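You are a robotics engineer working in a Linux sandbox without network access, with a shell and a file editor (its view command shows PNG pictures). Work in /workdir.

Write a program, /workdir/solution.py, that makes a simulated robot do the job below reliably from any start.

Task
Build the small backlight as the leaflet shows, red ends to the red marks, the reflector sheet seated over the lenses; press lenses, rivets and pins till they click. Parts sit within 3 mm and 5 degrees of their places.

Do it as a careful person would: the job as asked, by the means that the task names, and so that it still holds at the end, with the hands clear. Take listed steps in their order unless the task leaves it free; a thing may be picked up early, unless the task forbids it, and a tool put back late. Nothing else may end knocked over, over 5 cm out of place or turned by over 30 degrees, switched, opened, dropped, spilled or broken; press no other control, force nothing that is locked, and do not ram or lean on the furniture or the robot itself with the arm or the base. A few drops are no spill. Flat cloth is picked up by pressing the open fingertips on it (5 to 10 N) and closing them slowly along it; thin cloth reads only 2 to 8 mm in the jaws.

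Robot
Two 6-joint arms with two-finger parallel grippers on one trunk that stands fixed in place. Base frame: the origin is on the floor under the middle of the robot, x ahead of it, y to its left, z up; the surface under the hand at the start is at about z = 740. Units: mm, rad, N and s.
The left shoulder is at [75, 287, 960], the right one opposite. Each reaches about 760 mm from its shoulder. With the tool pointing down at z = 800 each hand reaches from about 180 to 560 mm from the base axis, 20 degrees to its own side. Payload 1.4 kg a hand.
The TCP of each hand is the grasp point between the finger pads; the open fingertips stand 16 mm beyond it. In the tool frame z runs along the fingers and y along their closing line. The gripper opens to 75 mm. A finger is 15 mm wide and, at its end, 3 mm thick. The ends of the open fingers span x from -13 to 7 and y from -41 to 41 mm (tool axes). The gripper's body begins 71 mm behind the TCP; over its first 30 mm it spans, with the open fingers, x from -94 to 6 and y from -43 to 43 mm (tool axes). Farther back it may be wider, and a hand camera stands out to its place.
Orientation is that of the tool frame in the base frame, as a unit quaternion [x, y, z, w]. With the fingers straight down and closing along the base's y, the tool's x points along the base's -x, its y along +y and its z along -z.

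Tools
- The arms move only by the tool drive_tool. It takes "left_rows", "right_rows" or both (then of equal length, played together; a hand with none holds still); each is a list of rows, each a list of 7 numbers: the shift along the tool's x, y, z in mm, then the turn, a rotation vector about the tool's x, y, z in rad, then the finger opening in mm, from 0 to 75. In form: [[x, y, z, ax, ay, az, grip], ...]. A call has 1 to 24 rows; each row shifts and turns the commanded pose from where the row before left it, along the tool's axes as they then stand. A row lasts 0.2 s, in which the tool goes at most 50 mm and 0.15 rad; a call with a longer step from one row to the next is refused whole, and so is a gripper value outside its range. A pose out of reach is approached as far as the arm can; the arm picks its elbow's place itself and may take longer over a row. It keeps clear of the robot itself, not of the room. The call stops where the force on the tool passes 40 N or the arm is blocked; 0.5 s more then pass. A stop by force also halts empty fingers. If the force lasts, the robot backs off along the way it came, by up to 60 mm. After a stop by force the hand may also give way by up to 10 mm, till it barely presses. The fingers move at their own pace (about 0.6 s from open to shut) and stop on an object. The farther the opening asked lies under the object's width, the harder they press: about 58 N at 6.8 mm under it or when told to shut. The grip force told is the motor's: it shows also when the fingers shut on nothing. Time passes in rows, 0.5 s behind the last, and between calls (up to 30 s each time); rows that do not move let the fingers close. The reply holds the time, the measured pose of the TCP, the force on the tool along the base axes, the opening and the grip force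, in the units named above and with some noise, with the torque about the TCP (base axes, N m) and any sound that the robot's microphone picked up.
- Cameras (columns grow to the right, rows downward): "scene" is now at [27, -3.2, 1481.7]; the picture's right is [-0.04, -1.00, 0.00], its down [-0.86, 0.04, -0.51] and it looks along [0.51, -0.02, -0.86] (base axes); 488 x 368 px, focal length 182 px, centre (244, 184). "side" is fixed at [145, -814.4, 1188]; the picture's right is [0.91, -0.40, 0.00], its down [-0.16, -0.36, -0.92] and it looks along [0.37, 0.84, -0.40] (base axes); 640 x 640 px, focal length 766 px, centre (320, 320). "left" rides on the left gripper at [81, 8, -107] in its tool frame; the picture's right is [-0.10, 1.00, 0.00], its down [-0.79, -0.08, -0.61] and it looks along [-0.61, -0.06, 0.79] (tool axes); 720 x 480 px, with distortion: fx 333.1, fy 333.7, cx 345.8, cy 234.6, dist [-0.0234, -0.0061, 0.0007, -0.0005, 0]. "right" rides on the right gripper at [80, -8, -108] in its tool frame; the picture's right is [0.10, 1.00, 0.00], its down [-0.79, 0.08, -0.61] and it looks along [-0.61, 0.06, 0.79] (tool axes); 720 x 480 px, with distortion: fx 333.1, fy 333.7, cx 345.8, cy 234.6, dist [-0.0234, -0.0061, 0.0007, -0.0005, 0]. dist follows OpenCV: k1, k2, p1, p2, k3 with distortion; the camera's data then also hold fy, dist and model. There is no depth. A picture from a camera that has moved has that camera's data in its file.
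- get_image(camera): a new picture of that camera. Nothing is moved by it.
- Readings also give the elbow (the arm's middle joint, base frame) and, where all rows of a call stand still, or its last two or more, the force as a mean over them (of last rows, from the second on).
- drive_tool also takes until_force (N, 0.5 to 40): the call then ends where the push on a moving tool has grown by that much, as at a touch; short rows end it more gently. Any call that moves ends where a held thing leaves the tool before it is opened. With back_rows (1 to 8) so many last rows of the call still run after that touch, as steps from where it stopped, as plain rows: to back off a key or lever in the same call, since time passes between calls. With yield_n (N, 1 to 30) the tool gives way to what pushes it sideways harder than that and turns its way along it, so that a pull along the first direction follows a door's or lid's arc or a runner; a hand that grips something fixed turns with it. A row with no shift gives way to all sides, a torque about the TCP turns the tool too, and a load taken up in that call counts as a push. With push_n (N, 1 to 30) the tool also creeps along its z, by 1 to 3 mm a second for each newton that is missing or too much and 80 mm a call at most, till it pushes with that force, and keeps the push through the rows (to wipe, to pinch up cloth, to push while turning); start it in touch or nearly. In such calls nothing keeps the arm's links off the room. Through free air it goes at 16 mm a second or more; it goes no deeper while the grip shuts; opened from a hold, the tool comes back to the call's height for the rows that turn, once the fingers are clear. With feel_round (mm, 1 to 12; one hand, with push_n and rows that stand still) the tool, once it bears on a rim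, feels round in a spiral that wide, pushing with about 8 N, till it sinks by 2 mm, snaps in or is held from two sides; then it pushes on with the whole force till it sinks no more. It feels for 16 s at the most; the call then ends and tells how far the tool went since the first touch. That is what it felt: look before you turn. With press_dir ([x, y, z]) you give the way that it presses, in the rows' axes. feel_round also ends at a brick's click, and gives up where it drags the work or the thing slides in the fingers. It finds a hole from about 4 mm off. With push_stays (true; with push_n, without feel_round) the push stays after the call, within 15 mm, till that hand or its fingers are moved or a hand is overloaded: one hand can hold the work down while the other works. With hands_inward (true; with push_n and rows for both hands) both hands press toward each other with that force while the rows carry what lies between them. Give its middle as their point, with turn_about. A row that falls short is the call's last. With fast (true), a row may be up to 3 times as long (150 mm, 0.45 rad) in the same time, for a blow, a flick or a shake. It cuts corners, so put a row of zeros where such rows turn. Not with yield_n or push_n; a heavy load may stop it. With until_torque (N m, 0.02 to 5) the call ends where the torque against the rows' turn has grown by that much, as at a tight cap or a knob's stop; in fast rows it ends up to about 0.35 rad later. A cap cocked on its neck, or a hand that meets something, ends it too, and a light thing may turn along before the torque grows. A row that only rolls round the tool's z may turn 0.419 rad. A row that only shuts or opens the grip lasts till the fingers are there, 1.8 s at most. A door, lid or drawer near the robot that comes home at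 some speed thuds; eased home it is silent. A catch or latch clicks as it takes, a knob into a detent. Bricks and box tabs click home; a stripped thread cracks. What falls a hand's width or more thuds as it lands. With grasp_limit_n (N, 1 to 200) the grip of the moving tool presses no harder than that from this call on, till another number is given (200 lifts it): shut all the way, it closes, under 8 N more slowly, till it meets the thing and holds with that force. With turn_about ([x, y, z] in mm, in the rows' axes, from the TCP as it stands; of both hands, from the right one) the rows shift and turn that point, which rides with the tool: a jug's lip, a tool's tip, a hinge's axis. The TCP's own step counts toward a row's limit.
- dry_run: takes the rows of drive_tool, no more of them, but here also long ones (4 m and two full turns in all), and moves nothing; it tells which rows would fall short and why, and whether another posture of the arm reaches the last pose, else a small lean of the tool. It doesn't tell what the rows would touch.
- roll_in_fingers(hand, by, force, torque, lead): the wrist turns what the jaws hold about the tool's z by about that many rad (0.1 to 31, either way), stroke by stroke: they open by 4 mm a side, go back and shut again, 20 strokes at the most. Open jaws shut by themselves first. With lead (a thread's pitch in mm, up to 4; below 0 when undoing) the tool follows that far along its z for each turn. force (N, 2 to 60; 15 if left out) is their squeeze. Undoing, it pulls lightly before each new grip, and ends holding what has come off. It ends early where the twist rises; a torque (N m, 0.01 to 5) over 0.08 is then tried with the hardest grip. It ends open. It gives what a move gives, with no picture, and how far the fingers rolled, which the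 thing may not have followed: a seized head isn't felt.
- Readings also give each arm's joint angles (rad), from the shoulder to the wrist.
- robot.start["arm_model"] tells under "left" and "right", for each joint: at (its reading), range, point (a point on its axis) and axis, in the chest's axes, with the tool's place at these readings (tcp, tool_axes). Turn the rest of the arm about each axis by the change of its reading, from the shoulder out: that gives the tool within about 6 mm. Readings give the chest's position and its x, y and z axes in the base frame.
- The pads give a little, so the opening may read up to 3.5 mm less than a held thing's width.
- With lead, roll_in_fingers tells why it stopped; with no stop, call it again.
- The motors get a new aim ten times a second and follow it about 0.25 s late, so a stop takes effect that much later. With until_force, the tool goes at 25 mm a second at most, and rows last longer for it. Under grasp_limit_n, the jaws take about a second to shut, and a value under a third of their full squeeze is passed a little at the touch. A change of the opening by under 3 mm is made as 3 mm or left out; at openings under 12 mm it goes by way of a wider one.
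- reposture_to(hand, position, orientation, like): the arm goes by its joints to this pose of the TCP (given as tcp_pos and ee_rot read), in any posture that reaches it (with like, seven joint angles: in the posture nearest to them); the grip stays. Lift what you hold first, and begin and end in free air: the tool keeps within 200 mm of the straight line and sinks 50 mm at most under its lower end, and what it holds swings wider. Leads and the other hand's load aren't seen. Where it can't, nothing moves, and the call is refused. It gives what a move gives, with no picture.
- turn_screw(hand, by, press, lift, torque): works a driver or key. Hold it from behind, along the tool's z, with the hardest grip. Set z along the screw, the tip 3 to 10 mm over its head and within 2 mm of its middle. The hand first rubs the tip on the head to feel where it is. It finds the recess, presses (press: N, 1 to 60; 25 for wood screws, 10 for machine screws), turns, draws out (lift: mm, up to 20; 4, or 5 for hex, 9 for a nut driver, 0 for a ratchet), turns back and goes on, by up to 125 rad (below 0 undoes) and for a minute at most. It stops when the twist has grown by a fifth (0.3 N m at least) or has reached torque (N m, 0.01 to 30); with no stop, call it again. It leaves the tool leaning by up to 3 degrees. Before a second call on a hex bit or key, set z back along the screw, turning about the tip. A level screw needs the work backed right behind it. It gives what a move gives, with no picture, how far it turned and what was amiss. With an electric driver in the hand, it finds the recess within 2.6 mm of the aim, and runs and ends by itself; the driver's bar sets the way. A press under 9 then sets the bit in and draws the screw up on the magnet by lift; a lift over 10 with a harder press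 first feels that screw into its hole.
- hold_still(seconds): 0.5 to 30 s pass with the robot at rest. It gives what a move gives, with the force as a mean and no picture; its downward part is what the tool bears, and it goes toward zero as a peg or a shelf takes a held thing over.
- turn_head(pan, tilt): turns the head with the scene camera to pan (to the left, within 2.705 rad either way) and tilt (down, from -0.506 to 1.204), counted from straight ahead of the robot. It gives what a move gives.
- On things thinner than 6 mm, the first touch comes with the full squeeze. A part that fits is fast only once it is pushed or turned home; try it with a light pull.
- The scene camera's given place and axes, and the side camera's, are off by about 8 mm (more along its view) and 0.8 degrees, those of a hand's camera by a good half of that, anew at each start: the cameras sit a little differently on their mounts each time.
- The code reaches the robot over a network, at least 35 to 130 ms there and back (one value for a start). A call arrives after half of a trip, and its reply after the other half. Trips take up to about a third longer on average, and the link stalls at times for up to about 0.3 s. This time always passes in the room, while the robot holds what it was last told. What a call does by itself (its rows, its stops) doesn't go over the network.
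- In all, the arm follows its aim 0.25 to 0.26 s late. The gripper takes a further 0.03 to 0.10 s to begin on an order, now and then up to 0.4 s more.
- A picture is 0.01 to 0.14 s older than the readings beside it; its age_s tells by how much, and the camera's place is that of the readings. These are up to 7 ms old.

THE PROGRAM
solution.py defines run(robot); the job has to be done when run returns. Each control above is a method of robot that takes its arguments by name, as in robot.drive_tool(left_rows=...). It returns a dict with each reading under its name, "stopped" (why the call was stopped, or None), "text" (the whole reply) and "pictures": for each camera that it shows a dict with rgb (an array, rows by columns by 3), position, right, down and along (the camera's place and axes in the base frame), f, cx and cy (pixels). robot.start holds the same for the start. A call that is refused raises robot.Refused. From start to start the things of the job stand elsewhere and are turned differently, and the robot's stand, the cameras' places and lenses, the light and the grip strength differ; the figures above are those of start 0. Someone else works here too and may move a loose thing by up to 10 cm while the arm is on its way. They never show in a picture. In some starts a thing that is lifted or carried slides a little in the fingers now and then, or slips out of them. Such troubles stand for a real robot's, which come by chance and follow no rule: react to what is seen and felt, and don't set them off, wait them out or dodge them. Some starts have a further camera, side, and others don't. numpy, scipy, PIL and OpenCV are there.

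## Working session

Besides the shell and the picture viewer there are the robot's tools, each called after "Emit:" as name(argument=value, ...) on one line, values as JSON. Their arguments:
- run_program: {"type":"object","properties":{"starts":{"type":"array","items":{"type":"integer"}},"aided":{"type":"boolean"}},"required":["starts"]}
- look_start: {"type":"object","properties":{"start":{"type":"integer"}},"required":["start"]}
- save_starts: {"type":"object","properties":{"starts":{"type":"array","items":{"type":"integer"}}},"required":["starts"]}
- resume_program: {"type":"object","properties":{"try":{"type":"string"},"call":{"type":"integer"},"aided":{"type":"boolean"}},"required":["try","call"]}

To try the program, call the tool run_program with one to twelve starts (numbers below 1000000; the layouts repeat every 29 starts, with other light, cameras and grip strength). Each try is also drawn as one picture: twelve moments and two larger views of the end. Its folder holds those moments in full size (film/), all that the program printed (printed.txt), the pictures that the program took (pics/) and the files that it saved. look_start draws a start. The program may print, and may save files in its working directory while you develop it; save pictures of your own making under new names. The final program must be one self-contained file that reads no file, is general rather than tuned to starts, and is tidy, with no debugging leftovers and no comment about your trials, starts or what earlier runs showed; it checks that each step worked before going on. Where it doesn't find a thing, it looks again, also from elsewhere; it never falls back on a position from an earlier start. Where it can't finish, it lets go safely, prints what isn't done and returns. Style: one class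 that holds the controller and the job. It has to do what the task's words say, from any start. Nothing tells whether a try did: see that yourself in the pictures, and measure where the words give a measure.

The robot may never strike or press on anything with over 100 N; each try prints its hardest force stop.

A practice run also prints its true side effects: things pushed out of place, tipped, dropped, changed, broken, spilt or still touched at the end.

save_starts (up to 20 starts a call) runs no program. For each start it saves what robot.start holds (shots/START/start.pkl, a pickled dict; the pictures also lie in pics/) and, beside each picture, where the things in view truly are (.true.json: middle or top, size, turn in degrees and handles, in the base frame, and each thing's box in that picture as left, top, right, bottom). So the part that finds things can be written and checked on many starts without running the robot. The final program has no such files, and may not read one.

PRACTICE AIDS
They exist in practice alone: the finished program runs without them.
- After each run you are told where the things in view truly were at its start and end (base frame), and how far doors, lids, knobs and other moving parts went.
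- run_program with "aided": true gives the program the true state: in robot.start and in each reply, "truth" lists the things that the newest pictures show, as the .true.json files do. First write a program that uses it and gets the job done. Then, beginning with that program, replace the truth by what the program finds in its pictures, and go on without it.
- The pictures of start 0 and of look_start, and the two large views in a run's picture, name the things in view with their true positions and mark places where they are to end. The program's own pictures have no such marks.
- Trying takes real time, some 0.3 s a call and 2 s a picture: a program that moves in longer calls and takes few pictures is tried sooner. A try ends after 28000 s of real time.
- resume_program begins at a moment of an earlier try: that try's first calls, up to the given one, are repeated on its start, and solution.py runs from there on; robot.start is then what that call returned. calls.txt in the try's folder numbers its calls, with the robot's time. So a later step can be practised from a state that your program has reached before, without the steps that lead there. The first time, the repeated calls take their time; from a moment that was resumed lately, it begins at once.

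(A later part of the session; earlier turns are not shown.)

```bash
cd /workdir; cat src/00_head* src/60_job* src/70_run*
```

```text
"""Builds the small backlight: strips, lenses, reflector sheet, rivets, pins.

The arms' readings are off by millimetres and degrees, so everything is guided
by the hand cameras. Each camera is calibrated on the outline of its own
fingers. One Kalman filter then learns the errors of both arms together with
the places of all things, from the round marks that the things carry.
Poses are 4 x 4 matrices; units are mm, rad and N.
"""
import itertools
from types import SimpleNamespace as Record

import cv2
import numpy as np
from numpy.linalg import inv as inverse
from scipy import ndimage
from scipy.linalg import block_diag

DEG = np.pi / 180
HANDS = ("left", "right")
UP = np.array([0.0, 0.0, 1.0])

# The arms. Joint angles count from the posture with the upper arm upright, the
# forearm level and the tool down; the left arm is the mirror of the right one.
SHOULDER = {"left": np.array([60.0, 300, 960]), "right": np.array([60.0, -300, 960])}
JOINT_SIGN = {"left": np.array([-1.0, 1, 1, 1, -1, -1]), "right": np.ones(6)}
JOINT_ZERO = np.array([0, 0, 1, 1, 1, 0]) * np.pi / 2
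JOINT_AXES = np.array([[0.0, 0, 1], [0, 1, 0], [0, 1, 0], [0, 1, 0], [-1, 0, 0], [0, 0, -1]])
LINKS = np.array([[20, 0, 0], [0, 0, 264], [245, 0, 60], [0, 0, -74], [0, 0, 0], [-44, 0, -166.3]])
STRAIGHT = np.arctan2(LINKS[2, 0], LINKS[2, 2])
JOINT_LOW = np.array([-2.5, -1.53, 0.45, -1.53, 0.04, -2.059]) - JOINT_ZERO
JOINT_HIGH = np.array([2.5, 2.05, 3.05, 1.535, 3.1, 2.059]) - JOINT_ZERO
JOINT_STIFFNESS = np.array([350e3, 350e3, 350e3, 40e3, 40e3, 40e3])

# An arm's errors, their usual size and their spread: turn and shift of its foot, joint
# offsets, sag of four joints, turn and shift of the tool, the play of the joints, and
# the shoulder's sag under the forearm.
ARM_USUAL = np.r_[0, -1.2, 0, 0, 0, 0, 0, 0.65, 0.3, 0, 0, 0, 0.3, 0, 0.5, 0.4, np.zeros(12), 0.3] * DEG
ARM_SPREAD = np.r_[[0.5 * DEG] * 3, 14, 14, 10, np.array([1, 1, 1, 4, 3, 3]) * DEG,
                   np.array([0.25, 0.25, 0.3, 0.6]) * DEG, [0.4 * DEG] * 3, [0.6] * 3,
                   np.array([0.1, 0.04, 0.04, 0.08, 0.08, 0.12, 0.5]) * DEG]
PLAY = slice(22, 28)

# The elbow's error is kept below this, and it settles by no more than this in a row.
MOST_ELBOW_ERROR = 0.35
ELBOW_SETTLING = 0.016

# The ways in which a thing's pose may be off: three shifts and three turns.
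ON_THE_LEVEL = np.array([1.0, 1, 0, 0, 0, 1])
IN_THE_JAWS = np.array([1.0, 0.3, 1, 0.2, 0.2, 0.2])
ASKEW = np.array([1.4, 0.7, 1.4, 3.4, 0.6, 3.4])
SWUNG = np.array([0, 0, 0, 0, 1.2, 0])
IN_THE_PINCH = np.array([1.0, 1, 1, 10, 5, 5])
ANY_SHIFT = np.array([1.0, 1, 1, 0, 0, 0])
ANY_WAY = np.ones(6)

# Corners of a finger's outline in tool axes (y from its inner face), and the
# stretches between them that show against the background.
FINGER = np.array([[4.9, 0.15, 16], [5.6, 2.63, 16.37], [5.4, 7.6, -10.9],
                   [5.9, 14.35, -28], [-6.1, 0.03, 15.7], [-31.5, 0.45, -14]])
FINGERTIPS = np.array([0.0, 0, 16])
FINGER_EDGES = ((0, 1, 0.35, 0.65, 3), (1, 2, 0.12, 0.8, 12), (2, 3, 0.3, 1, 8),
                (4, 0, 0.25, 0.8, 5), (5, 4, 0.3, 0.9, 10))
FINGER_HULLS = (np.vstack([FINGER[[0, 1, 2, 4, 5]], [[5.4, 0, -11], [-6, 2.5, 15.7]]]),
                np.vstack([FINGER[[2, 3, 5]], [[5.4, 0, -11], [6, 0, -60], [6, 30, -60],
                                               [-75, 0, -55], [-75, 30, -60]]]))

# Balls that stand for the hand when it must keep clear of things: x, y, z, radius.
FINGER_BALLS = np.vstack([np.linspace(a, b, n) for a, b, n in (
    ((5, 0, 16, 0), (-6, 0, 16, 0), 3), ((5, 2.6, 16, 0), (5.4, 7.6, -11, 2), 5),
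    ((5.6, 11, -20, 2), (6, 30, -60, 3), 4), ((5.2, 0, 6, 1), (6, 0, -60, 3), 6),
    ((-6, 2.6, 16, 0), (-40, 12, -21, 2), 6), ((-14, 0, 6, 1), (-40, 0, -21, 2), 3),
    ((-55, 0, -29, 2), (-95, 0, -40, 2), 4), ((-55, 16, -29, 2), (-95, 20, -40, 2), 4),
    ((-95, 0, -50, 3), (-95, 0, -70, 3), 3), ((-95, 13, -50, 3), (-95, 16, -70, 3), 3),
    ((-95, 26, -50, 3), (-95, 32, -70, 3), 3))])
HAND_BALLS = np.array([(x, y, -80, 10) for x in (0, -45, -90) for y in (-43, -15, 15, 43)]
                      + [(x, 0, -120, 8) for x in (20, 40, 60)]
                      + [(-44 + 35 * x, 35 * y, z, 10) for x, y in ((1, 0), (-1, 0), (0, 1), (0, -1))
                         for z in (-130, -180, -240)])
CAMERA_BALLS = np.array([(x, y, z, 2) for x in (-11, 0, 11) for y in (-11, 11) for z in (-2, -13, -24)])

# Heights: the table's in the base frame, the others above the table.
TABLE = 740.0
BOARD_TOP = 12.0
BOARD_BARS = 22.0
PAN_FLOOR = 8.0
PAN_RAILS = 11.0
PAN_RIM = 39.0
CRUISE = 50.0

# Postures: degrees outward from the shoulder, reach, height, degrees of lean.
PARKED = (65, 240, 990, 0)

# Ways for a hand to evade things: how far up, how far back, degrees of lean.
EVASIONS = np.array(list(itertools.product((0, 8, 16, 25, 35, 50, 70, 100, 140, 180), range(0, 241, 20), (0, 15))))

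# Ways to look at a thing: distance, degrees of twist and degrees of lean.
VIEWPOINTS = ((250, 0, 15), (220, 40, 5), (300, -30, 15))

# Places in the pan, whose x runs away from the red end.
STRIP_ROWS = (-34.0, 34.0)
LED_STEPS = (-103.0, -35.0, 35.0, 103.0)
RIVET_HOLES = tuple((x, y) for x in (-70.0, 70.0) for y in (-59.0, 59.0))
PIN_HOLES = tuple((x, 0.0) for x in (-125.0, -69.0, 69.0, 125.0))

SEATS = {
    "strip": [(0.0, y, PAN_FLOOR) for y in STRIP_ROWS],
    "lens": [(x, y, PAN_RAILS) for x in LED_STEPS for y in STRIP_ROWS],
    "sheet": [(0.0, 0.0, PAN_RAILS)],
    "rivet": [(x, y, PAN_RAILS - 7.5) for x, y in RIVET_HOLES],
    "pin": [(x, y, PAN_RAILS - 7.5) for x, y in PIN_HOLES],
}

# Rivets and pins: the length of their stem, and the height at which a pin is taken by its spike.
STEM = 9.0
SPIKE = 28.5

# Places on the wooden board that holds the strips and the lenses.
STRIP_RESTS = ((0.0, 82.0, BOARD_BARS), (0.0, 32.0, BOARD_BARS))
LENS_POSTS = tuple((x, y, 21.0) for x in (-145.0, -103.0, -61.0, -19.0) for y in (-25.0, -75.0))
BOARD_HOLES = tuple((x, -75.0, BOARD_TOP - STEM) for x in (25.0, 65.0, 105.0, 145.0))

# Round marks of the large things: x, y, z (from the underside), radius, look.
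DARK, BRIGHT, YELLOW = range(3)
MARKS = {
    "pan": np.array([(x, y, PAN_RAILS, 2.75, DARK) for x, y in PIN_HOLES]
                    + [(x, y, PAN_RAILS, 2.0, DARK) for x, y in RIVET_HOLES]
                    + [(x, y, 39.4, 1.9, BRIGHT) for x in range(-160, 161, 80) for y in (-106, 106)]),
    "board": np.array([(x, y, 12, r, DARK) for x in (25, 65, 105, 145)
                       for y, r in ((-25, 2.55), (-75, 3.55))]),
    "sheet": np.array([(x, y, 0.6, 10.5, DARK) for x in LED_STEPS for y in STRIP_ROWS]
                      + [(x, y, 0.6, 4.5, DARK) for x in (-126, 0, 126) for y in STRIP_ROWS]
                      + [(x, y, 0.6, 4.5, DARK) for x, y in PIN_HOLES]
                      + [(x, y, 0.6, 3.7, DARK) for x, y in RIVET_HOLES]
                      + [(x, y, 0.6, 1.5, DARK) for x in (-35, 35) for y in (-16, -8, 8, 16)]),
    "strip": np.array([(x, 0, 2.9, 2.5, DARK) for x in (-126, 0)]
                      + [(x, 0, 3.0, 2.2, YELLOW) for x in (-16, 16)]
                      + [(x, 0, 5.3, 1.8, YELLOW) for x in LED_STEPS]),
}
RED_BAND = np.array([(x, y, 3.0) for x in (-119, -117) for y in (-4, 0, 4)])
TRAYS = ("pan", "sheet", "board")
HALF_SIZE = {"pan": (184, 109), "board": (165, 102), "sheet": (174, 99), "strip": (135, 9)}

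# How they look from afar: their material, the height of their rim, and the cells that gaps in them span.
LOOKS = {"pan": ("grey", 37, 1), "board": ("wood", 12, 17), "sheet": ("white", 26, 1), "strip": ("white", 15, 1)}

# Profiles of the round parts: radius and height of each ring, from below.
PROFILES = {
    "lens": np.array([(9.5, 0), (9.5, 1.5), (9, 3), (9, 6.3), (8.3, 7.6), (6, 9)]),
    "rivet": np.array([(0.7, 0), (2, 3), (2, 9), (7, 9), (7, 16.5), (5.5, 18)]),
    "pin": np.array([(1.2, 0), (2.8, 3.5), (2.8, 9), (7, 9), (7, 18), (3.2, 18), (0.7, 34)]),
}

# The middle of their thick part, and the tilts in degrees at which they can rest.
MIDDLE = {"lens": 4.5, "rivet": 13.5, "pin": 13.5}
TILTS = {"lens": (0,), "rivet": (0, 55, 73, 90, 180), "pin": (0, 90)}

# How they show: the contrast of a clear edge, how much a yellow tint counts toward it, how well their
# outline has to fit at least, the head start of the upright posture, and the materials that they never look like.
SHOWING = {
    "lens": Record(edge=0.035, tint=0, fit=0.36, start=-0.04, never=("black", "table", "wood", "red")),
    "rivet": Record(edge=0.12, tint=0, fit=0.29, start=0.06, never=("light",)),
    "pin": Record(edge=0.12, tint=12, fit=0.29, start=0.06, never=("black", "table")),
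}
CORE = 3.0 * np.vstack([np.eye(3), -np.eye(3)])

# How parts are handled, in the leaflet's order: their width in the jaws, the opening to go
# round them and to let go, the squeeze, the height of the fingers' lowest corner on them,
# how far above their seat they are lined up and let go, and the hardest push on them.
HANDLING = {
    "strip": Record(width=17, around=30, loose=23, squeeze=30, low=0.4, above=12.5, drop=2.5, push=7),
    "lens": Record(width=17.4, around=32, loose=27, squeeze=50, low=2.2, above=5, drop=0, push=22),
    "sheet": Record(width=0, around=14, loose=6, squeeze=25, low=0.0, above=13, drop=9, push=0),
    "rivet": Record(width=12.5, around=26, loose=23, squeeze=50, low=11.5, above=12, drop=0, push=22),
    "pin": Record(width=12.5, around=26, loose=23, squeeze=50, low=11.5, above=12, drop=0, push=22),
}
SHEET_BITE = 14.0
GIVE = 0.22
DEEPER = 2.2
RELAY_COST = 6.0
MOST_FAILURES = 12

# The map of how high things stand: its corner, its cell and its number of cells.
MAP_CORNER = np.array([50.0, -750.0])
MAP_CELL = 2.0
MAP_SHAPE = (500, 850)
MAP_CELLS = (np.moveaxis(np.indices(MAP_SHAPE), 0, -1) + 0.5) * MAP_CELL + MAP_CORNER
MAP_REACH = np.linalg.norm(np.abs(MAP_CELLS) - SHOULDER["left"][:2], axis=-1)
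TABLE_AND_STAND = np.where(np.all(np.abs(MAP_CELLS) < (170, 425), -1), 900, TABLE).astype(np.float32)


Setback = RuntimeError


def shift(x=0.0, y=0.0, z=0.0):
    pose = np.eye(4)
    pose[:3, 3] = x, y, z
    return pose


def turn(x=0.0, y=0.0, z=0.0):
    pose = np.eye(4)
    pose[:3, :3] = cv2.Rodrigues(np.array([x, y, z], float))[0]
    return pose


def turn_of(pose):
    """The rotation vector of a pose."""
    rotation = pose[:3, :3]
    sine = (rotation - rotation.T)[[2, 0, 1], [1, 2, 0]] / 2
    size = np.linalg.norm(sine)
    return sine * np.arctan2(size, (np.trace(rotation) - 1) / 2) / max(size, 1e-12)


def part_of(pose, share):
    return shift(*share * pose[:3, 3]) @ turn(*share * turn_of(pose))


def apply(pose, points):
    """Points in the axes of a pose (or of each of a stack of poses), in the outer axes."""
    origin = pose[:3, 3] if pose.ndim == 2 else pose[..., None, :3, 3]
    return np.asarray(points, float) @ np.swapaxes(pose[..., :3, :3], -1, -2) + origin


def wrap(angle):
    return (angle + np.pi) % (2 * np.pi) - np.pi


def length(vectors):
    return np.linalg.norm(vectors, axis=-1)


def slopes(function, at, step=1e-5):
    """The value of a function and its Jacobian, by finite differences."""
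    value = function(at)
    columns = [(function(at + step * unit) - value) / step for unit in np.eye(len(at))]
    return value, np.array(columns).T


def pointing_down(heading, lean=0.0):
    """The tool with its camera facing `heading`, the fingers leaning that way by `lean`."""
    return turn(z=heading) @ turn(y=np.pi - lean)


def optics_of(picture):
    """What it takes to project into a picture: the lens, and the camera's pose as given."""
    camera = shift(*picture["position"])
    left, _, right = np.linalg.svd(np.array([picture["right"], picture["down"], picture["along"]]).T)
    camera[:3, :3] = left @ right
    return Record(camera=camera, rgb=np.asarray(picture["rgb"], np.float32), edges={},
                  focal=np.array([picture["f"], picture.get("fy", picture["f"])]),
                  centre=np.array([picture["cx"], picture["cy"]]),
                  distortion=np.array(picture.get("dist", np.zeros(5)), float))


class BacklightBuilder:
    """The controller of the two arms and the job."""

    def __init__(self, robot):
        self.robot = robot
        self.state = np.zeros(0)
        self.covariance = np.zeros((0, 0))
        self.things = []
        self.pan = None
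        self.clicked = False
        self.setbacks = self.failures = 0
        self.last_loss = SHOULDER["right"][:2]
        self.head_error = np.eye(4)
        self.table = np.zeros(MAP_SHAPE, bool)
        self.fixtures = TABLE_AND_STAND
        self.arms = {hand: Record(index=self.add_states(ARM_SPREAD), grip=75.0, held=None, least_width=0, lag=np.eye(4))
                     for hand in HANDS}
        self.read(robot.start)
        for hand, arm in self.arms.items():
            arm.command, arm.seen_at = self.forward(hand, arm.joints), arm.joints
            arm.mount = inverse(arm.command) @ optics_of(robot.start["pictures"][hand]).camera
            self.anchor(hand)

    def read(self, reply):
        """Takes in a reply. The joint readings are refined by the finer reading of the TCP."""
        self.reading = reply
        for hand, arm in self.arms.items():
            joints = JOINT_SIGN[hand] * (np.delete(reply[hand + "_joint angles"], 2) - JOINT_ZERO)
            tcp, jacobian = slopes(lambda q: self.forward(hand, q)[:3, 3], joints)
            gap = np.array(reply[hand + "_tcp_pos"]) - tcp
            arm.joints = joints + jacobian.T @ np.linalg.solve(jacobian @ jacobian.T + 3000 * np.eye(3), gap)
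            arm.width = reply[hand + "_width"]
            arm.force = np.array(reply.get(hand + "_mean force", reply[hand + "_wrist_force"]))

    # -------------------------------------------------------------- handling

    def approach(self, hand, target, tool, above):
        """Comes to hover over the pose that `tool()` gives, and makes sure that the target is there."""
        self.hover(hand, tool(), above)
        view = self.look(hand, target)
        if target is None or target.seen:
            return view
        if not self.inspect(target, [hand]):
            raise Setback(f"the {target.kind} is not where it was")
        self.hover(hand, tool(), above)
        return self.look(hand)

    def reach_down(self, hand, part, tool, deeper):
        """Brings the open fingers round a part from above; askew of a pin, they open wider on one side for its spike."""
        arm, around = self.arms[hand], HANDLING[part.kind].around
        wider = 8 * (inverse(self.pose_of(part)) @ tool())[2, 1] * (part.kind == "pin")
        arm.grip = around + 2 * abs(wider)
        self.approach(hand, part, lambda: tool() @ shift(y=wider), 35)
        self.go(hand, self.lifted(hand, tool() @ shift(y=wider), 2.5))
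        self.look(hand, part)
        self.go(hand, shift(z=-deeper) @ tool() @ shift(y=wider), (1, 1, 0.8 if self.is_upright(part) else 0.5), 10)
        if part.kind == "strip" or abs(wider) > 1:
            arm.grip = around
            self.move(hand, shift(z=-DEEPER * (part.kind == "strip")) @ tool())

    def reach_along(self, hand, part, tool):
        """Brings the open fingers round a part along their length: the sheet's wall, or a part at the end of the reach.

        There a part that topples is lost, so the hand goes by small steps and gives up if it can't get well round it.
        """
        far = part.kind in PROFILES
        self.arms[hand].grip = HANDLING[part.kind].around
        self.approach(hand, part, lambda: tool() @ shift(z=-30), 15)
        for back in (20, 13, 6, 0)[:4 if far else 1]:
            self.go(hand, tool() @ shift(z=-back), (1, 1, 1), 4 if far else 1)
            self.look(hand, part)
        self.go(hand, tool(), (1, 1, 0.8), 10)
        miss = apply(inverse(tool()) @ self.tool_pose(hand), FINGERTIPS) - FINGERTIPS
        if far and length(miss) > 2.5:
            self.go(hand, tool() @ shift(z=-25))
            raise Setback(f"the fingers do not get round the {part.kind}")

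    def pick(self, carry):
        """Takes up a part. A lens on its post has to be taken too low to be pressed on with that hold."""
        hand, part = carry.hand, carry.part
        arm, way = self.arms[hand], HANDLING[part.kind]
        pinch = part.kind == "sheet"
        on_post = part.kind == "lens" and tuple(part.rest[:3, 3]) in LENS_POSTS
        askew = part.kind in PROFILES and self.is_upright(part) and abs(carry.grasp[2, 1]) > 0.1
        by_spike = askew and part.kind == "pin"

        def tool():
            return self.pose_of(part) @ carry.grasp

        self.loosen(part, 1.2 * ANY_SHIFT * (part.parent is None))
        if pinch or askew:
            self.reach_along(hand, part, tool)
        else:
            self.reach_down(hand, part, tool, DEEPER * on_post)
        self.set_grip(hand, 0, 20 if askew else way.squeeze)
        arm.least_width = 0.5 if by_spike else way.width - 2.5
        if not arm.least_width < arm.width < way.width + (2.5 if carry.stop.seat else 6):
            self.set_grip(hand, way.around)
            part.examined = False
            raise Setback(f"the {part.kind} did not come into the jaws")
        off = inverse(self.tool_pose(hand)) @ tool()
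        x, _, z = apply(off, FINGERTIPS)
        in_hand = shift(x, 0, z) @ turn(y=turn_of(off)[1]) @ shift(*-FINGERTIPS) @ inverse(carry.grasp)
        if by_spike:
            in_hand = in_hand @ shift(z=SPIKE) @ turn(*np.cross(carry.grasp[:3, 1], UP) * np.tan(carry.grasp[2, 1]) * 1.2) @ shift(z=-SPIKE)
        self.put(part, in_hand, IN_THE_PINCH if pinch else 0.2 * IN_THE_JAWS, hand=hand)
        arm.held, part.badly_held, part.seat = part, on_post or not carry.final, None
        self.rise(hand, 40)
        if not carry.stop.seat and not on_post:
            self.check_load(self.look(hand))

    def check_load(self, view, knocked=False):
        """Sees whether the part has slid in the fingers, and fails if it is gone."""
        arm = self.arms[view.hand]
        part = arm.held
        if arm.width < arm.least_width or (part.kind == "sheet" and not self.shows_sheet(view, part)):
            part.examined = False
            raise Setback(f"the {part.kind} has slipped")
        if part.kind != "lens":
            askew = part.kind in PROFILES and abs(part.rest[1, 2]) > 0.1
            self.loosen(part, 1.5 * (ASKEW if askew else IN_THE_JAWS) + SWUNG * (knocked or part.kind in MARKS))
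            seen = self.track(view, part, 5 if part.kind == "sheet" else 2)
            if not seen and part.kind in PROFILES and self.has_swung(view, part):
                raise Setback(f"the {part.kind} has turned in the fingers")

    def has_swung(self, view, part):
        """Looks whether a round part lies quite differently in the jaws, and if so, notes how."""
        held, middle = self.local_pose(part), MIDDLE[part.kind] * UP
        poses = [shift(*apply(held, middle)) @ turn(y=angle * DEG) @ shift(*-middle) for angle in range(0, 360, 10)]
        fits = [self.fit_outline(view, part.kind, self.tool_pose(view.hand) @ pose, 25) for pose in poses]
        alike = np.array(poses)[:, :3, 2] @ held[:3, 2]
        merits = np.array([fit.share * fit.merit for fit in fits]) * (1 + 0.2 * alike + 0.4 * (alike > 0.92))
        swung = merits.max() > 0.45 and alike[merits.argmax()] <= 0.92
        if swung:
            self.put(part, poses[merits.argmax()], 3 * IN_THE_JAWS + 2 * SWUNG, hand=view.hand)
            self.track_outline(view, part)
            part.badly_held = True
        return swung

    def deliver(self, carry):
        """Brings the held part to a stop and lets go of it, unless it doesn't go home there."""
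        hand, part, stop = carry.hand, carry.part, carry.stop

        def tool(height, aside=(0, 0)):
            return shift(*aside, height) @ self.pose_of(stop.parent) @ carry.end @ inverse(self.local_pose(part))

        target = self.chain(stop.parent)[-1] if stop.parent and part.kind != "sheet" else None
        self.check_load(self.approach(hand, target, lambda: tool(stop.above), 30))
        self.go(hand, tool(stop.above + 2))
        if stop.seat or stop.above > 10:
            self.check_load(self.look(hand))
        if stop.seat and HANDLING[part.kind].push:
            if not self.press_home(hand, tool):
                part.badly_held = True
                self.failures += 1
                return self.rise(hand, 35)
        else:
            self.go(hand, tool(stop.above), (0.7, 0.7, 3), 3 * (stop.above > 10))
            self.go(hand, tool(stop.drop + 0.5))
            self.move(hand, tool(stop.drop - 1.5), still=0)
            missed_hole = stop.drop and part.kind in PROFILES and (self.tool_pose(hand) - tool(0))[2, 3] > 5
            carry.end = shift(z=STEM * missed_hole) @ carry.end
        self.let_go(hand, carry.end, stop.parent)
        part.seat = stop.seat
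        if stop.seat and part.kind in MARKS:
            self.check_seat(part)
        elif stop.seat and not self.clicked:
            part.seat = None
            raise Setback(f"the {part.kind} has come off again")

    def press_home(self, hand, tool):
        """Presses the held part into its seat, after a miss where that most likely still is; tells whether it went."""
        arm = self.arms[hand]
        part, way = arm.held, HANDLING[arm.held.kind]

        def off_seat():
            return apply(self.tool_pose(hand), FINGERTIPS) - apply(tool(0), FINGERTIPS)

        def is_home():
            return off_seat()[2] < 4.5 and (self.clicked or part.kind not in PROFILES)

        offsets = np.moveaxis(np.mgrid[-20:21, -20:21], 0, -1) / 4
        belief = (1 + (length(offsets) / 2.2) ** 2 + (offsets @ tool(0)[:2, 1] / 1.5) ** 2) ** -2
        for attempt in range(6):
            aim = offsets.reshape(-1, 2)[ndimage.gaussian_filter(belief, 2.5).argmax()]
            self.go(hand, tool(way.above, aim), (0.7, 0.7, 2), 3)
            if attempt % 2:
                self.check_load(self.look(hand), knocked=True)
            self.clicked, unloaded, height, push = False, arm.force[2], way.above - 4, 0
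            self.go(hand, tool(height, aim), (0.5, 0.5, 3), 3)
            landed, most = off_seat()[:2], way.push * (1 + 0.13 * min(attempt, 2))
            while not is_home() and height > -12 and push < 40 and length(off_seat()[:2] - landed) < 5:
                borne = arm.force[2] - unloaded
                if borne > most or (borne > 12 and off_seat()[2] + GIVE * borne > 6.5):
                    break
                if borne < 4 and not push:
                    height -= 5 if height > 0 else 3
                else:
                    push += np.clip(most - borne, 4, 11)
                self.move(hand, tool(height, aim), 1, push)
            if push:
                self.move(hand, tool(min(height, -1), aim), 0)
            for thing in [self.pan] + self.all_of("strip"):
                self.loosen(thing, 0.3 * ON_THE_LEVEL)
            if is_home():
                return True
            belief *= 1 - 0.93 * np.exp(-(length(offsets - (landed + aim) / 2) / 1.3) ** 4)
        return False

    def let_go(self, hand, pose, parent):
        arm = self.arms[hand]
        part = arm.held
        self.set_grip(hand, HANDLING[part.kind].loose)
        arm.held = None
        self.put(part, pose, ON_THE_LEVEL, parent)
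        if not self.is_upright(part):
            on_its_side = self.lying(part.kind, np.arctan2(pose[1, 2], pose[0, 2]) / DEG, 90)
            self.put(part, shift(*apply(pose, MIDDLE[part.kind] * UP)[:2], TABLE) @ on_its_side, 2 * ON_THE_LEVEL)
        if part.kind == "sheet":
            self.go(hand, self.tool_pose(hand) @ shift(z=-30))
        self.rise(hand, 35)

    def check_seat(self, part):
        """Measures whether a strip or the sheet lies flat in its seat."""
        self.loosen(part, np.array([2, 2, 3, 3 * (part.kind == "sheet"), 3, 2]))
        seen = self.inspect(part)
        corners = self.body(part.kind)
        off = np.abs(apply(self.local_pose(part), corners) - apply(part.rest, corners)).max(0)
        if not seen or np.any(off > (2.5, 2.5, 3)):
            part.seat, part.examined = None, seen
            raise Setback(f"the {part.kind} is not in its seat")
        self.put(part, part.rest, 0.5 * ON_THE_LEVEL, self.pan)

    def count_seated(self):
        """Looks whether all round parts that were fitted are still there."""
        unseen = [part for part in self.all_of(*PROFILES) if part.seat]
        for distance, twist, lean in VIEWPOINTS * 2:
            middle = np.mean([self.pose_of(part)[:3, 3] for part in unseen], 0)
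            view = self.look(self.aim_at(middle, distance, twist=twist, lean=lean), self.pan)
            unseen = [part for part in unseen if self.fit_outline(view, part.kind, self.pose_of(part), 4).share < 0.55]
            if not unseen:
                return
        for thing in unseen if self.pan.seen else [self.pan]:
            thing.examined, thing.seat = False, None
        raise Setback(f"a {unseen[0].kind} is missing from its seat")

    def withdraw(self):
        """Gets the hands clear after a setback, and notes what they have lost."""
        for hand, arm in self.arms.items():
            part = arm.held
            lost = self.has_lost()
            if apply(self.tool_pose(hand), FINGERTIPS)[2] < TABLE + CRUISE:
                self.rise(hand, 35)
            if part:
                self.drive(hand, [], still=3)
            if part and (lost or not part.examined or arm.width < arm.least_width):
                arm.held, part.examined = None, False
                self.put(part, shift(*self.pose_of(part)[:2, 3], TABLE), ON_THE_LEVEL)
                self.set_grip(hand, 20)
        for part in self.all_of(*PROFILES):
            if not part.examined:
                self.last_loss = self.pose_of(part)[:2, 3]
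                self.forget(part)

    def take_stock(self):
        """Finds again the large things that are not where they were."""
        view = self.overview()
        (sheet,) = self.all_of("sheet")
        for thing in sorted(self.all_of(*MARKS), key=lambda thing: thing is not sheet):
            hidden = thing is not sheet and not sheet.seat and np.any(self.footprint(sheet, -15) & self.footprint(thing))
            if thing.hand or thing.seat or hidden:
                continue
            moved = all(length((pose - self.pose_of(thing))[:2, 3]) > 25 for pose in self.locate(view, thing.kind))
            if (moved or not thing.examined) and not (thing.examined and self.inspect(thing)):
                self.find_large(thing, view)

    # --------------------------------------------------------------- the job

    def free_seats(self, kind):
        return [seat for seat in SEATS[kind] if all(part.seat != seat for part in self.all_of(kind))]

    def next_pair(self, kind):
        """The free seat that is the hardest to reach, and the part that is best brought there."""
        seat = max(self.free_seats(kind), key=lambda seat: min(
            length(apply(self.pose_of(self.pan), seat) - SHOULDER[hand]) for hand in HANDS))
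        loose = [part for part in self.all_of(kind) if not part.seat]
        if not loose:
            raise Setback(f"a {kind} is not to be found")
        return seat, min(loose, key=lambda part: (not part.hand, self.plan(part, seat, False).cost, self.pose_of(part)[0, 3]))

    def fit_one(self, kind):
        """Brings one part of a kind to its seat."""
        loose = [part for part in self.all_of(kind) if not part.seat]
        if kind in self.lacking() and (not loose or self.failures == 1) and not any(part.hand for part in loose):
            self.search([kind])
        seat, part = self.next_pair(kind)
        for _ in range(7):
            if not part.hand:
                self.pick(self.next_carry(part, seat))
            self.deliver(self.next_carry(part, seat))
            if part.seat:
                return
        raise Setback(f"a {kind} does not get to its place")

    def build(self):
        self.survey()
        for kind in HANDLING:
            while self.free_seats(kind):
                try:
                    if self.failures:
                        self.withdraw()
                        self.take_stock()
                    self.fit_one(kind)
                    self.failures = 0
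                    if kind in PROFILES and not self.free_seats(kind):
                        self.count_seated()
                except (Setback, self.robot.Refused) as setback:
                    print("Setback:", setback)
                    self.setbacks, self.failures = self.setbacks + 1, self.failures + 1
                    if self.failures > MOST_FAILURES:
                        raise
        self.make_room_for(None)


    def give_up(self):
        """Puts down what the hands hold and takes them out of the way."""
        for hand, arm in self.arms.items():
            try:
                if arm.held:
                    arm.held.badly_held = True
                    self.deliver(self.next_carry(arm.held, SEATS[arm.held.kind][0]))
                self.take_posture(hand, *PARKED)
            except (Setback, self.robot.Refused) as setback:
                print(f"The {hand} hand could not finish clearing up:", setback)
                self.set_grip(hand, 30)


def run(robot):
    builder = BacklightBuilder(robot)
    try:
        builder.build()
        print("The backlight is built.")
    except (Setback, robot.Refused) as setback:
        builder.give_up()
        print(f"Stopped because {setback}. Not fitted:",
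              ", ".join(f"{len(builder.free_seats(kind))} x {kind}" for kind in HANDLING if builder.free_seats(kind)))
```

```bash
cd /workdir; cat src/40_motion.py src/45_plan.py
```

```text
    # ---------------------------------------------------------------- motion

    def drive(self, hand, poses, still=2, pace=48, **options):
        """Sends the commanded pose along `poses`, by at most `pace` mm a row."""
        arm = self.arms[hand]
        path = [arm.command]
        for pose in poses:
            start, step = path[-1], inverse(path[-1]) @ pose
            settling = np.nan_to_num(np.ptp(self.elbow_error(hand, self.backward(hand, np.array([start, pose])))))
            count = int(max(length(step[:3, 3]) / pace, length(turn_of(step)) / 0.147, settling / ELBOW_SETTLING)) + 1
            path += [start @ part_of(step, k / count) for k in range(1, count + 1)]
        path += [path[-1]] * still
        for first in range(0, len(path) - 1, 24):
            part = path[first:first + 25]
            steps = [inverse(a) @ b for a, b in zip(part, part[1:])]
            rows = [[float(v) for v in (*step[:3, 3], *turn_of(step), arm.grip)] for step in steps]
            self.read(self.robot.drive_tool(**{hand + "_rows": rows}, **options))
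            arm.command = part[-1]
            sounds = str(self.reading.get("heard"))
            if "snap" in sounds or "pop" in sounds:
                self.clicked = sounds.rfind("snap") > sounds.rfind("pop")
            if self.reading["stopped"] or "out of reach" in self.reading["text"]:
                arm.command, arm.lag = self.forward(hand, arm.joints), np.eye(4)
            if self.has_lost() and not arm.held and len(poses) < 2:
                return self.drive(hand, poses, still, pace)
            if self.has_lost() or (self.reading["stopped"] and poses):
                raise Setback(self.reading["stopped"])

    def has_lost(self):
        return "left the tool" in str(self.reading["stopped"])

    def note_landing(self, hand):
        """The arm lands a little off its command. Most of that recurs in the next move, a little of it for good."""
        arm = self.arms[hand]
        miss = inverse(arm.command) @ self.forward(hand, arm.joints)
        arm.command, arm.lag = arm.command @ part_of(miss, 0.05), part_of(miss, 0.65)

    def set_grip(self, hand, opening, force=None):
        self.arms[hand].grip = float(opening)
        self.drive(hand, [], still=1, **({"grasp_limit_n": force} if force else {}))

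    def sweep(self, hand, start, end):
        """Postures from one to another, a row apart; a large load is carried at half the speed."""
        held = self.arms[hand].held
        probe = [self.forward(hand, q) for q in np.linspace(start, end, 7)]
        rows = max(max(length(b[:3, 3] - a[:3, 3]) / 45, length(turn_of(inverse(a) @ b)) / 0.14)
                   for a, b in zip(probe, probe[1:]))
        return list(np.linspace(start, end, int(rows * (12 if held and held.kind in MARKS else 6)) + 2)[1:])

    def evade(self, hand, joints, heights):
        """This posture, or the nearest higher or more folded one in which hand and load clear these heights."""
        arm = self.arms[hand]
        balls, pose = self.hand_balls(hand, arm.grip), self.tool_pose(hand, joints)
        if arm.held:
            load = apply(self.local_pose(arm.held), self.body(arm.held.kind))
            balls = np.vstack([balls, np.pad(load, ((0, 0), (0, 1)))])
        if self.clearance(heights, pose, balls) > 0:
            return joints
        about = shift(*pose[:3, 3]) @ turn(z=joints[0])
        poses = about @ [shift(-back, 0, up) @ turn(y=-lean * DEG) for up, back, lean in EVASIONS] @ inverse(about) @ pose
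        postures = self.joints_for(hand, poses)
        costs = EVASIONS @ [1, 1.5, 4] - 50 * np.minimum(self.clearance(heights, poses, balls), 0) + 0 * postures[:, 0]
        return joints if np.isnan(costs).all() else postures[np.nanargmin(costs)]

    def travel(self, hand, joints):
        """Goes to a posture, over the low things and round the tall ones."""
        heights = self.height_map() + 8
        start, end = self.arms[hand].joints, self.evade(hand, joints, ndimage.maximum_filter(heights, 9))
        heights = np.maximum(ndimage.maximum_filter(heights, 31), TABLE + CRUISE)
        way = [self.evade(hand, q, heights) for q in [start] + self.sweep(hand, start, end)[:-1]]
        self.drive(hand, [self.forward(hand, q) for q in way + [end] if q is not start])
        self.note_landing(hand)

    def posture_for(self, hand, pose):
        """The joint readings for a pose; at the very end of its reach the arm may stay 2 mm short."""
        inward = (SHOULDER[hand] - pose[:3, 3])[:2]
        for short in range(3):
            joints = self.joints_for(hand, shift(*short * inward / length(inward)) @ pose)
            if not np.isnan(joints).any():
                return joints
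        raise Setback(f"out of the {hand} arm's reach")

    def move(self, hand, pose, still=2, push=0):
        """Commands the tool straight to a pose nearby, and the joints so far beyond it as to press down with `push`."""
        joints = self.posture_for(hand, pose)
        levers = slopes(lambda q: apply(self.tool_pose(hand, q), FINGERTIPS), joints)[1][2]
        command = self.forward(hand, joints - push * levers / JOINT_STIFFNESS) @ inverse(self.arms[hand].lag)
        self.drive(hand, [command], still, 14)

    def go(self, hand, pose, tolerance=(0.5, 0.5, 0.5), tries=1):
        """Moves through free air, and again as long as the fingertips land too far from their place."""
        for attempt in range(tries):
            miss = apply(self.tool_pose(hand), FINGERTIPS) - apply(pose, FINGERTIPS)
            if length(miss / tolerance) < 0.85 + 0.15 * attempt:
                break
            self.move(hand, pose)
            self.note_landing(hand)

    def lifted(self, hand, tool, most, least=0):
        """A tool pose raised as far as the arm allows; open fingers keep to their plane, to clear what is between them."""
        closing = tool[:3, 1] * (self.arms[hand].grip > 20)
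        way = (UP - closing * closing[2]) / max(1 - closing[2] ** 2, 0.5)
        poses = np.array([shift(*height * way) for height in np.linspace(most, least, 8)]) @ tool
        return poses[np.argmin(np.isnan(self.joints_for(hand, poses)[:, 0]))]

    def rise(self, hand, by):
        """Lifts a hand straight up or, at the end of the arm's range, from the shoulder."""
        pose = self.lifted(hand, self.tool_pose(hand), by, by / 3)
        if np.isnan(self.joints_for(hand, pose)).any():
            joints = self.arms[hand].joints + by / 450 * np.array([0, -1, 0, 1, 0, 0])
            self.drive(hand, [self.forward(hand, np.clip(joints, JOINT_LOW + 0.02, JOINT_HIGH - 0.02))], pace=14)
        else:
            self.go(hand, pose)

    def hover(self, hand, tool, above):
        """Travels to above a tool pose, high enough for the camera to look down on the spot."""
        camera = (tool @ self.arms[hand].mount)[2, 3] - apply(tool, FINGERTIPS)[2]
        height = max(above, min(95 - camera, 65 * length(tool[:2, 1]) ** 2))
        self.make_room_for(hand)
        self.travel(hand, self.posture_for(hand, self.lifted(hand, tool, height, above)))

    def take_posture(self, hand, outward, reach, height, lean):
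        """Goes to a pose that is given from the shoulder, with angles in degrees."""
        heading = outward * DEG * np.sign(SHOULDER[hand][1])
        place = SHOULDER[hand][:2] + reach * np.array([np.cos(heading), np.sin(heading)])
        joints = self.backward(hand, shift(*place, height) @ pointing_down(heading, lean * DEG))
        if np.abs(joints - self.arms[hand].joints).max() > 0.1:
            self.travel(hand, joints)

    def make_room_for(self, hand):
        for other in HANDS:
            if other != hand:
                self.take_posture(other, *PARKED)

    def aim_at(self, point, distance, hands=HANDS, twist=0, lean=0):
        """Brings a hand's camera to where it sees a point past fingers and rims; tells which hand."""
        walls = ndimage.maximum_filter(self.height_map(without=self.all_of(*PROFILES)), 7)
        heights, offers = np.maximum(ndimage.maximum_filter(walls, 9) + 15, TABLE + CRUISE), []
        foot = np.r_[point[:2], self.on_map(walls, point) + 6]
        ways = np.array(list(itertools.product(range(-105, 106, 15), range(-20, 51, 5), (16, 26), (0, 40, 80))))
        for hand in hands:
            arm = self.arms[hand]
            heading = np.arctan2(*(point - SHOULDER[hand])[1::-1])
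            tools = np.array([shift(*point) @ pointing_down(heading + a * DEG, b * DEG)
                              @ shift(*-apply(arm.mount @ turn(x=above * DEG), (distance + farther) * UP))
                              for a, b, above, farther in ways])
            sights = (tools @ arm.mount)[:, None, :3, 3] - foot
            rays = foot + sights / length(sights)[..., None] * np.arange(2, 90, 3)[:, None]
            hidden = np.maximum(self.on_map(walls, rays) - rays[..., 2], 0).max(1)
            costs = (self.efforts(hand, tools, arm.grip, heights) + 2 * hidden
                     + length((ways - [twist, lean, 16, 0]) / [25, 12, 10, 30]) ** 2)
            offers.append((costs.min(), hand, tools[costs.argmin()]))
        cost, hand, tool = min(offers)
        if np.isinf(cost):
            if distance > 400:
                raise Setback("no hand can look there")
            return self.aim_at(point, distance + 100, hands, twist, lean)
        self.make_room_for(hand)
        self.travel(hand, self.joints_for(hand, tool))
        return hand

    # -------------------------------------------------------------- planning

    def body(self, kind):
        """Points on the surface of a thing, in its own axes."""
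        if kind in PROFILES:
            return np.array([(r * np.cos(a), r * np.sin(a), z) for r, z in PROFILES[kind] for a in np.arange(8) * 45 * DEG])
        grid = np.array(list(itertools.product(np.linspace(-1, 1, 13), np.linspace(-1, 1, 7)))) * HALF_SIZE[kind]
        top = self.relief(kind, *grid.T)
        return np.vstack([np.c_[grid, top], np.c_[grid, top - top.min()]])

    @staticmethod
    def relief(kind, x, y):
        """The height of a large thing's top, in its own axes."""
        wall = np.maximum(np.abs(x) - 141, np.abs(y) - 66) * 0.82
        if kind == "board":
            bars = (np.abs(np.abs(x) - 85) < 7) & (y > 11)
            posts = np.any([np.hypot(x - a, y - b) < 8 for a, b, _ in LENS_POSTS], 0)
            holes = np.any([np.hypot(x - a, y - b) < 4 for a, b in MARKS[kind][:, :2]], 0)
            return BOARD_TOP + 10 * bars + 9 * posts - holes
        return {"pan": np.clip(PAN_FLOOR + wall, PAN_FLOOR + 3 * (np.abs(np.abs(y) - 32) > 20), PAN_RIM),
                "sheet": np.clip(wall, 0, 27), "strip": np.full(x.shape, 3.0)}[kind]

    def height_map(self, without=()):
        heights = self.fixtures.copy()
        for thing in self.things:
            if thing.hand or any(thing is other for other in without):
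                continue
            pose = self.pose_of(thing)
            reach = int((30 if thing.kind in PROFILES else 220) / MAP_CELL)
            middle = np.clip((pose[:2, 3] - MAP_CORNER) // MAP_CELL, reach, np.array(MAP_SHAPE) - reach).astype(int)
            window = tuple(slice(m - reach, m + reach) for m in middle)
            cells = MAP_CELLS[window]
            if thing.kind in PROFILES:
                slant = length(pose[:2, 2])
                axis = apply(pose, PROFILES[thing.kind][:, 1:] * UP)
                top = np.max([(length(cells - point[:2]) < radius + 2.5 + 3 * slant) * (point[2] + radius * slant)
                              for point, radius in zip(axis, PROFILES[thing.kind][:, 0])], 0)
            else:
                local = (cells - pose[:2, 3]) @ pose[:2, :2]
                top = (np.all(np.abs(local) < np.add(HALF_SIZE[thing.kind], 2), -1)
                       * (pose[2, 3] + self.relief(thing.kind, local[..., 0], local[..., 1])))
            heights[window] = np.maximum(heights[window], top)
        return heights

    @staticmethod
    def on_map(grid, points):
        cells = np.clip((points[..., :2] - MAP_CORNER) / MAP_CELL, 0, np.array(MAP_SHAPE) - 1).astype(int)
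        return grid[cells[..., 0], cells[..., 1]]

    def hand_balls(self, hand, opening):
        finger = FINGER_BALLS + [0, opening / 2, 0, 0]
        camera = np.c_[apply(self.arms[hand].mount, CAMERA_BALLS[:, :3]), CAMERA_BALLS[:, 3]]
        return np.vstack([finger, finger * [1, -1, 1, 1], HAND_BALLS, camera])

    def clearance(self, heights, poses, balls):
        points = apply(poses, balls[:, :3])
        return (points[..., 2] - balls[:, 3] - self.on_map(heights, points)).min(-1)

    @staticmethod
    def side_grasp(lean, low, ahead=None):
        """The tool round a part that stands on its origin, the fingers' lowest corner at height `low`."""
        corner = np.array([5.0 if lean >= 0 else -6.1, 0, 16])
        if ahead is None:
            ahead = -corner[0] * max(1 - abs(lean) / (45 if lean >= 0 else 30), -0.3)
        return shift(ahead, 0, low) @ pointing_down(0, lean * DEG) @ shift(*-corner)

    @staticmethod
    def centred_grasp(height, lean, roll=0):
        """The tool with the pads' ends well round the point at this height on a part's axis."""
        return shift(z=height) @ turn(x=roll * DEG) @ pointing_down(0, lean * DEG) @ shift(-0.5, 0, -12.3)

    def grasps(self, part):
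        """Ways to hold a part: the tool in the part's axes, a price, and whether the part can be fitted so."""
        low = HANDLING[part.kind].low
        if part.kind == "strip":
            ways = [(shift(x) @ turn(z=heading) @ self.side_grasp(lean, low), (lean / 40) ** 2 + abs(x) / 50, True)
                    for x in (-60, -15, 15, 60) for heading in (0, np.pi) for lean in range(-25, 51, 5)]
        elif part.kind == "sheet":
            walls = [shift(x, -99, 27) @ turn(z=np.pi / 2) for x in (-80, -40, 0, 40, 80)] + [shift(-174, 0, 27)]
            ways = [(wall @ pointing_down(0, 50.6 * DEG) @ turn(z=side * np.pi / 2) @ shift(z=SHEET_BITE)
                     @ turn(y=swing * DEG) @ shift(z=-16), (swing / 30) ** 2 + length(wall[:2, 3]) / 40, True)
                    for wall in walls for side in (-1, 1) for swing in range(-30, 46, 15)]
        else:
            ways = [(self.side_grasp(lean, low), ((lean - 8) / 30) ** 2 + 0.04 * max(lean - 40, 0) ** 2, True)
                    for lean in range(-28, 57, 4)]
        if part.kind in ("rivet", "pin") and self.is_upright(part):
            height, corner = (SPIKE, -3.3) if part.kind == "pin" else (MIDDLE[part.kind], -4.2)
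            ways += [(shift(z=height) @ turn(x=sign * roll * DEG) @ self.side_grasp(lean, corner, 3.2), 9 + (roll / 12) ** 2, False)
                     for lean in range(46, 65, 2) for roll in (15, 22, 28, 33, 38, 43) for sign in (-1, 1)]
        elif part.kind in ("rivet", "pin"):
            ways += [(self.side_grasp(lean, 10, ahead=-2.5 * np.sign(lean) * (lean < 0)), 3, True)
                     for lean in (-42, -40, -38, -36, 54, 56, 58, 60)]
            ways += [(self.centred_grasp(MIDDLE[part.kind], side + lean), 2, False)
                     for side in (90, 180, 270) for lean in (-49, 49, *range(-52, 53, 13))]
            askew = ((13.5, 14, 5), (13.5, 27, 7), (13.5, 45, 16), (9, 90, 14))[:4 if part.kind == "rivet" else 2]
            ways += [(self.centred_grasp(height, side + lean, sign * roll), price, False) for height, roll, price in askew
                     for side in (90, 270) for lean in (40, 44, 48, 52) for sign in (-1, 1)]
        if self.is_inverted(part):
            underside = shift(z=PROFILES[part.kind][-1, 1]) @ turn(y=np.pi)
            ways += [(underside @ self.side_grasp(lean, 2, -1.5 * np.sign(lean)), 2, False) for lean in range(-33, 55, 3)]
        if part.hand:
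            ways.append((inverse(self.local_pose(part)), 0, not part.badly_held))
        poses, prices, final = map(np.array, zip(*ways))
        variety = np.random.default_rng(self.failures + part.index[0]).uniform(0, min(2 * self.failures, 9), len(prices))
        return Record(poses=poses, prices=prices + variety, final=final)

    def is_upright(self, part):
        return self.pose_of(part)[2, 2] > 0.9

    def is_inverted(self, part):
        return self.pose_of(part)[2, 2] < -0.9

    @staticmethod
    def symmetries(kind):
        count = {"strip": 1, "sheet": 2}.get(kind, 36)
        return np.array([turn(z=2 * np.pi * k / count) for k in range(count)])

    def efforts(self, hand, tools, opening, heights, slack=0):
        """How awkward each of these tool poses is; infinite if out of reach or in collision.

        A hand that is rolled to the side comes in along its fingers, and needs room behind it.
        """
        joints = self.joints_for(hand, tools)
        able = ~np.isnan(joints[..., 0] + self.joints_for(hand, shift(z=40) @ tools)[..., 0])
        joints = joints[able]
        balls = self.hand_balls(hand, opening)
        tools, bulk = tools[able], balls[balls[:, 3] >= 2]
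        room, rolled = self.clearance(heights, tools, bulk), np.abs(tools[:, 2, 1]) > 0.1
        for back in (10, 20):
            room[rolled] = np.minimum(room[rolled], self.clearance(heights, tools[rolled] @ shift(z=-back), bulk))
        sight = np.linspace([*self.arms[hand].mount[:3, 3], 2], [*FINGERTIPS, 9], 25)[:-6]
        tight = self.joint_room(hand, joints) - [0, 0, 0.06, 0, 0, 0] * (joints < 0)
        effort = (np.sum(np.exp(-tight / [0.1, 0.1, 0.2, 0.1, 0.1, 0.1]), 1) * 6 + 4 * np.exp(-np.abs(room) / 4)
                  + 0.3 * joints[:, 5] ** 2 + 5 * (self.clearance(heights, tools, sight) < 0))
        graze = 3 * slack + 4 * np.abs(tools[:, 2, 1])
        clear = ((self.clearance(heights, tools, balls) > -graze) & (room > -slack)
                 & (tight.min(1) > 0.03 * (1 - slack)))
        efforts = np.full(able.shape, np.inf)
        efforts[able] = np.where(clear, effort, np.inf)
        return efforts

    @staticmethod
    def stop_at(pose, parent=None, price=0.0, above=3.0, drop=0.0, seat=None, tipped=0):
        """A pose on a part's way, and how far above it the part is lined up and let go.

        A part that is let go while `tipped` settles into the pose of the stop listed that many places earlier.
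        """
        return Record(pose=pose, parent=parent, price=price, above=above, drop=drop, seat=seat, tipped=tipped)

    def stop_at_seat(self, kind, seat):
        parent, pose = self.pan, shift(*seat)
        if kind == "lens":
            parent = next(strip for strip in self.all_of("strip") if strip.seat and strip.seat[1] == seat[1])
            pose = shift(*np.subtract(seat, parent.seat))
        return self.stop_at(pose, parent, 0, HANDLING[kind].above, HANDLING[kind].drop, seat)

    def rate(self, stop, part, grasps, heights, slack):
        """Adds to a stop, for each hand and grasp, the best turn of the part about its axis and the cost."""
        turns, way = self.symmetries(part.kind), HANDLING[part.kind]
        stop.place = self.pose_of(stop.parent) @ stop.pose
        lift = stop.drop if part.hand or part.kind != "strip" else 0
        tools = shift(z=lift) @ stop.place @ turns[:, None] @ grasps.poses
        efforts = np.array([self.efforts(hand, tools, way.loose if stop.seat else way.around, heights, slack)
                            for hand in HANDS])
        if part.kind == "sheet":
            efforts[np.isnan([self.joints_for(hand, tools @ shift(z=-40))[..., 0] for hand in HANDS])] = np.inf
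        stop.turns, stop.costs = turns[efforts.argmin(1)], efforts.min(1) + (grasps.prices + stop.price) / 2
        if stop.seat:
            stop.costs[:, ~grasps.final] = np.inf
        return stop

    def plan(self, part, seat, relays=True, slack=0):
        """The next carry that brings a part to a seat, if need be by way of resting places."""
        heights, grasps = self.height_map(without=[part]), self.grasps(part)
        stops = [self.stop_at(self.pose_of(part)), self.stop_at_seat(part.kind, seat)]
        here, *stops = (self.rate(stop, part, grasps, heights, slack) for stop in stops)
        if part.hand:
            here.costs[:], here.turns[:] = np.inf, np.eye(4)
            here.costs[HANDS.index(part.hand), -1] = 0
        if relays and (here.costs + stops[0].costs).min() > RELAY_COST + 3:
            stops += [self.rate(stop, part, grasps, heights, slack) for stop in self.resting_places(part, heights)]
        costs = np.array([stop.costs + length((stop.place - stops[0].place)[:2, 3]) / 400 for stop in stops])
        onward = np.where(np.arange(len(stops)) == 0, 0, 1000.0 if part.hand else np.inf)[:, None, None]
        for _ in range(4):
            relayed = (costs + (costs + onward).min(0)).min((1, 2), keepdims=True) + RELAY_COST
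            onward = np.minimum(onward, relayed[[k - stop.tipped for k, stop in enumerate(stops)]])
        total = here.costs + costs + onward
        stop, hand, grasp = np.unravel_index(total.argmin(), total.shape)
        return Record(part=part, cost=total.min(), hand=HANDS[hand], stop=stops[stop], final=grasps.final[grasp],
                      grasp=here.turns[hand, grasp] @ grasps.poses[grasp],
                      end=stops[stop].pose @ stops[stop].turns[hand, grasp] @ inverse(here.turns[hand, grasp]))

    def next_carry(self, part, seat):
        """Plans with full clearances, and where that leaves no way, with tighter ones."""
        for slack in (0, 0.5, 1)[2 * bool(part.hand):]:
            carry = self.plan(part, seat, slack=slack)
            if np.isfinite(carry.cost):
                return carry
        raise Setback(f"no hand can bring a {part.kind} to its place")

    def footprint(self, thing, margin=0):
        pose = self.pose_of(thing)
        return np.all(np.abs((MAP_CELLS - pose[:2, 3]) @ pose[:2, :2]) < np.add(HALF_SIZE[thing.kind], margin), -1)

    @staticmethod
    def spread_out(usable, apart):
        """Usable points of the map within easy reach, at least so far apart."""
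        points, chosen = MAP_CELLS[usable & (MAP_REACH > 220) & (MAP_REACH < 600)], []
        while len(points):
            chosen.append(points[length(points - [330, 0]).argmin()])
            points = points[length(points - chosen[-1]) > apart]
        return chosen

    def resting_places(self, part, heights):
        """The stops at which a part can be put down for a while."""
        if part.kind in MARKS:
            poses = []
            for heading in np.arange(0, 180, 30) * DEG:
                offsets = np.moveaxis(np.mgrid[-110:111, -110:111], 0, -1) * MAP_CELL @ turn(z=heading)[:2, :2]
                shape = np.all(np.abs(offsets) < np.add(HALF_SIZE[part.kind], 12), -1).astype(np.float32)
                blocked = cv2.filter2D((~self.table | (heights > TABLE)).astype(np.float32), -1, shape)
                poses += [shift(*point, TABLE) @ turn(z=heading + flip) for point in self.spread_out(blocked < 0.5, 80)[:5]
                          for flip in (0, np.pi)[:3 - len(self.symmetries(part.kind))]]
            return [self.stop_at(pose, above=6, drop=2.5) for pose in poses]
        (board,), (sheet,) = self.all_of("board"), self.all_of("sheet")
        ground = ndimage.minimum_filter(self.table, 31) & ~self.footprint(self.pan, 45) & ~self.footprint(sheet)
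        level = ndimage.maximum_filter(heights, 27) - ndimage.minimum_filter(heights, 11) < 0.5
        steady = self.is_upright(part) and not part.badly_held
        stops = [self.stop_at(shift(*point, self.on_map(heights, point)), price=3 if steady else 8)
                 for point in self.spread_out(ground & level, 70)[:25]]
        if part.kind == "lens":
            snug = [self.stop_at(shift(x, 0, PAN_RAILS), self.pan) for x in LED_STEPS]
        else:
            snug = [self.stop_at(shift(*hole), board, above=12, drop=1.5) for hole in BOARD_HOLES]
        stops += [stop for stop in snug if self.is_vacant(apply(self.pose_of(stop.parent), stop.pose[:3, 3]), part)]
        if self.is_upright(part) and (part.kind == "lens" or not part.hand):
            return stops
        roomy = ground & (ndimage.maximum_filter(heights, 41) < TABLE + 0.5)
        stops += [self.stop_at(shift(*point, TABLE) @ self.lying(part.kind, heading, 90 + 8 * tipped),
                               price=3 + 3 * tipped ** 2, tipped=tipped)
                  for point in self.spread_out(roomy, 130)[:5] for heading in range(0, 360, 45)
                  for tipped in range(3 if self.is_inverted(part) else 1)]
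        return stops + [self.stop_at(shift(z=16) @ stop.pose, price=80) for stop in stops[-12:] if part.hand]
```

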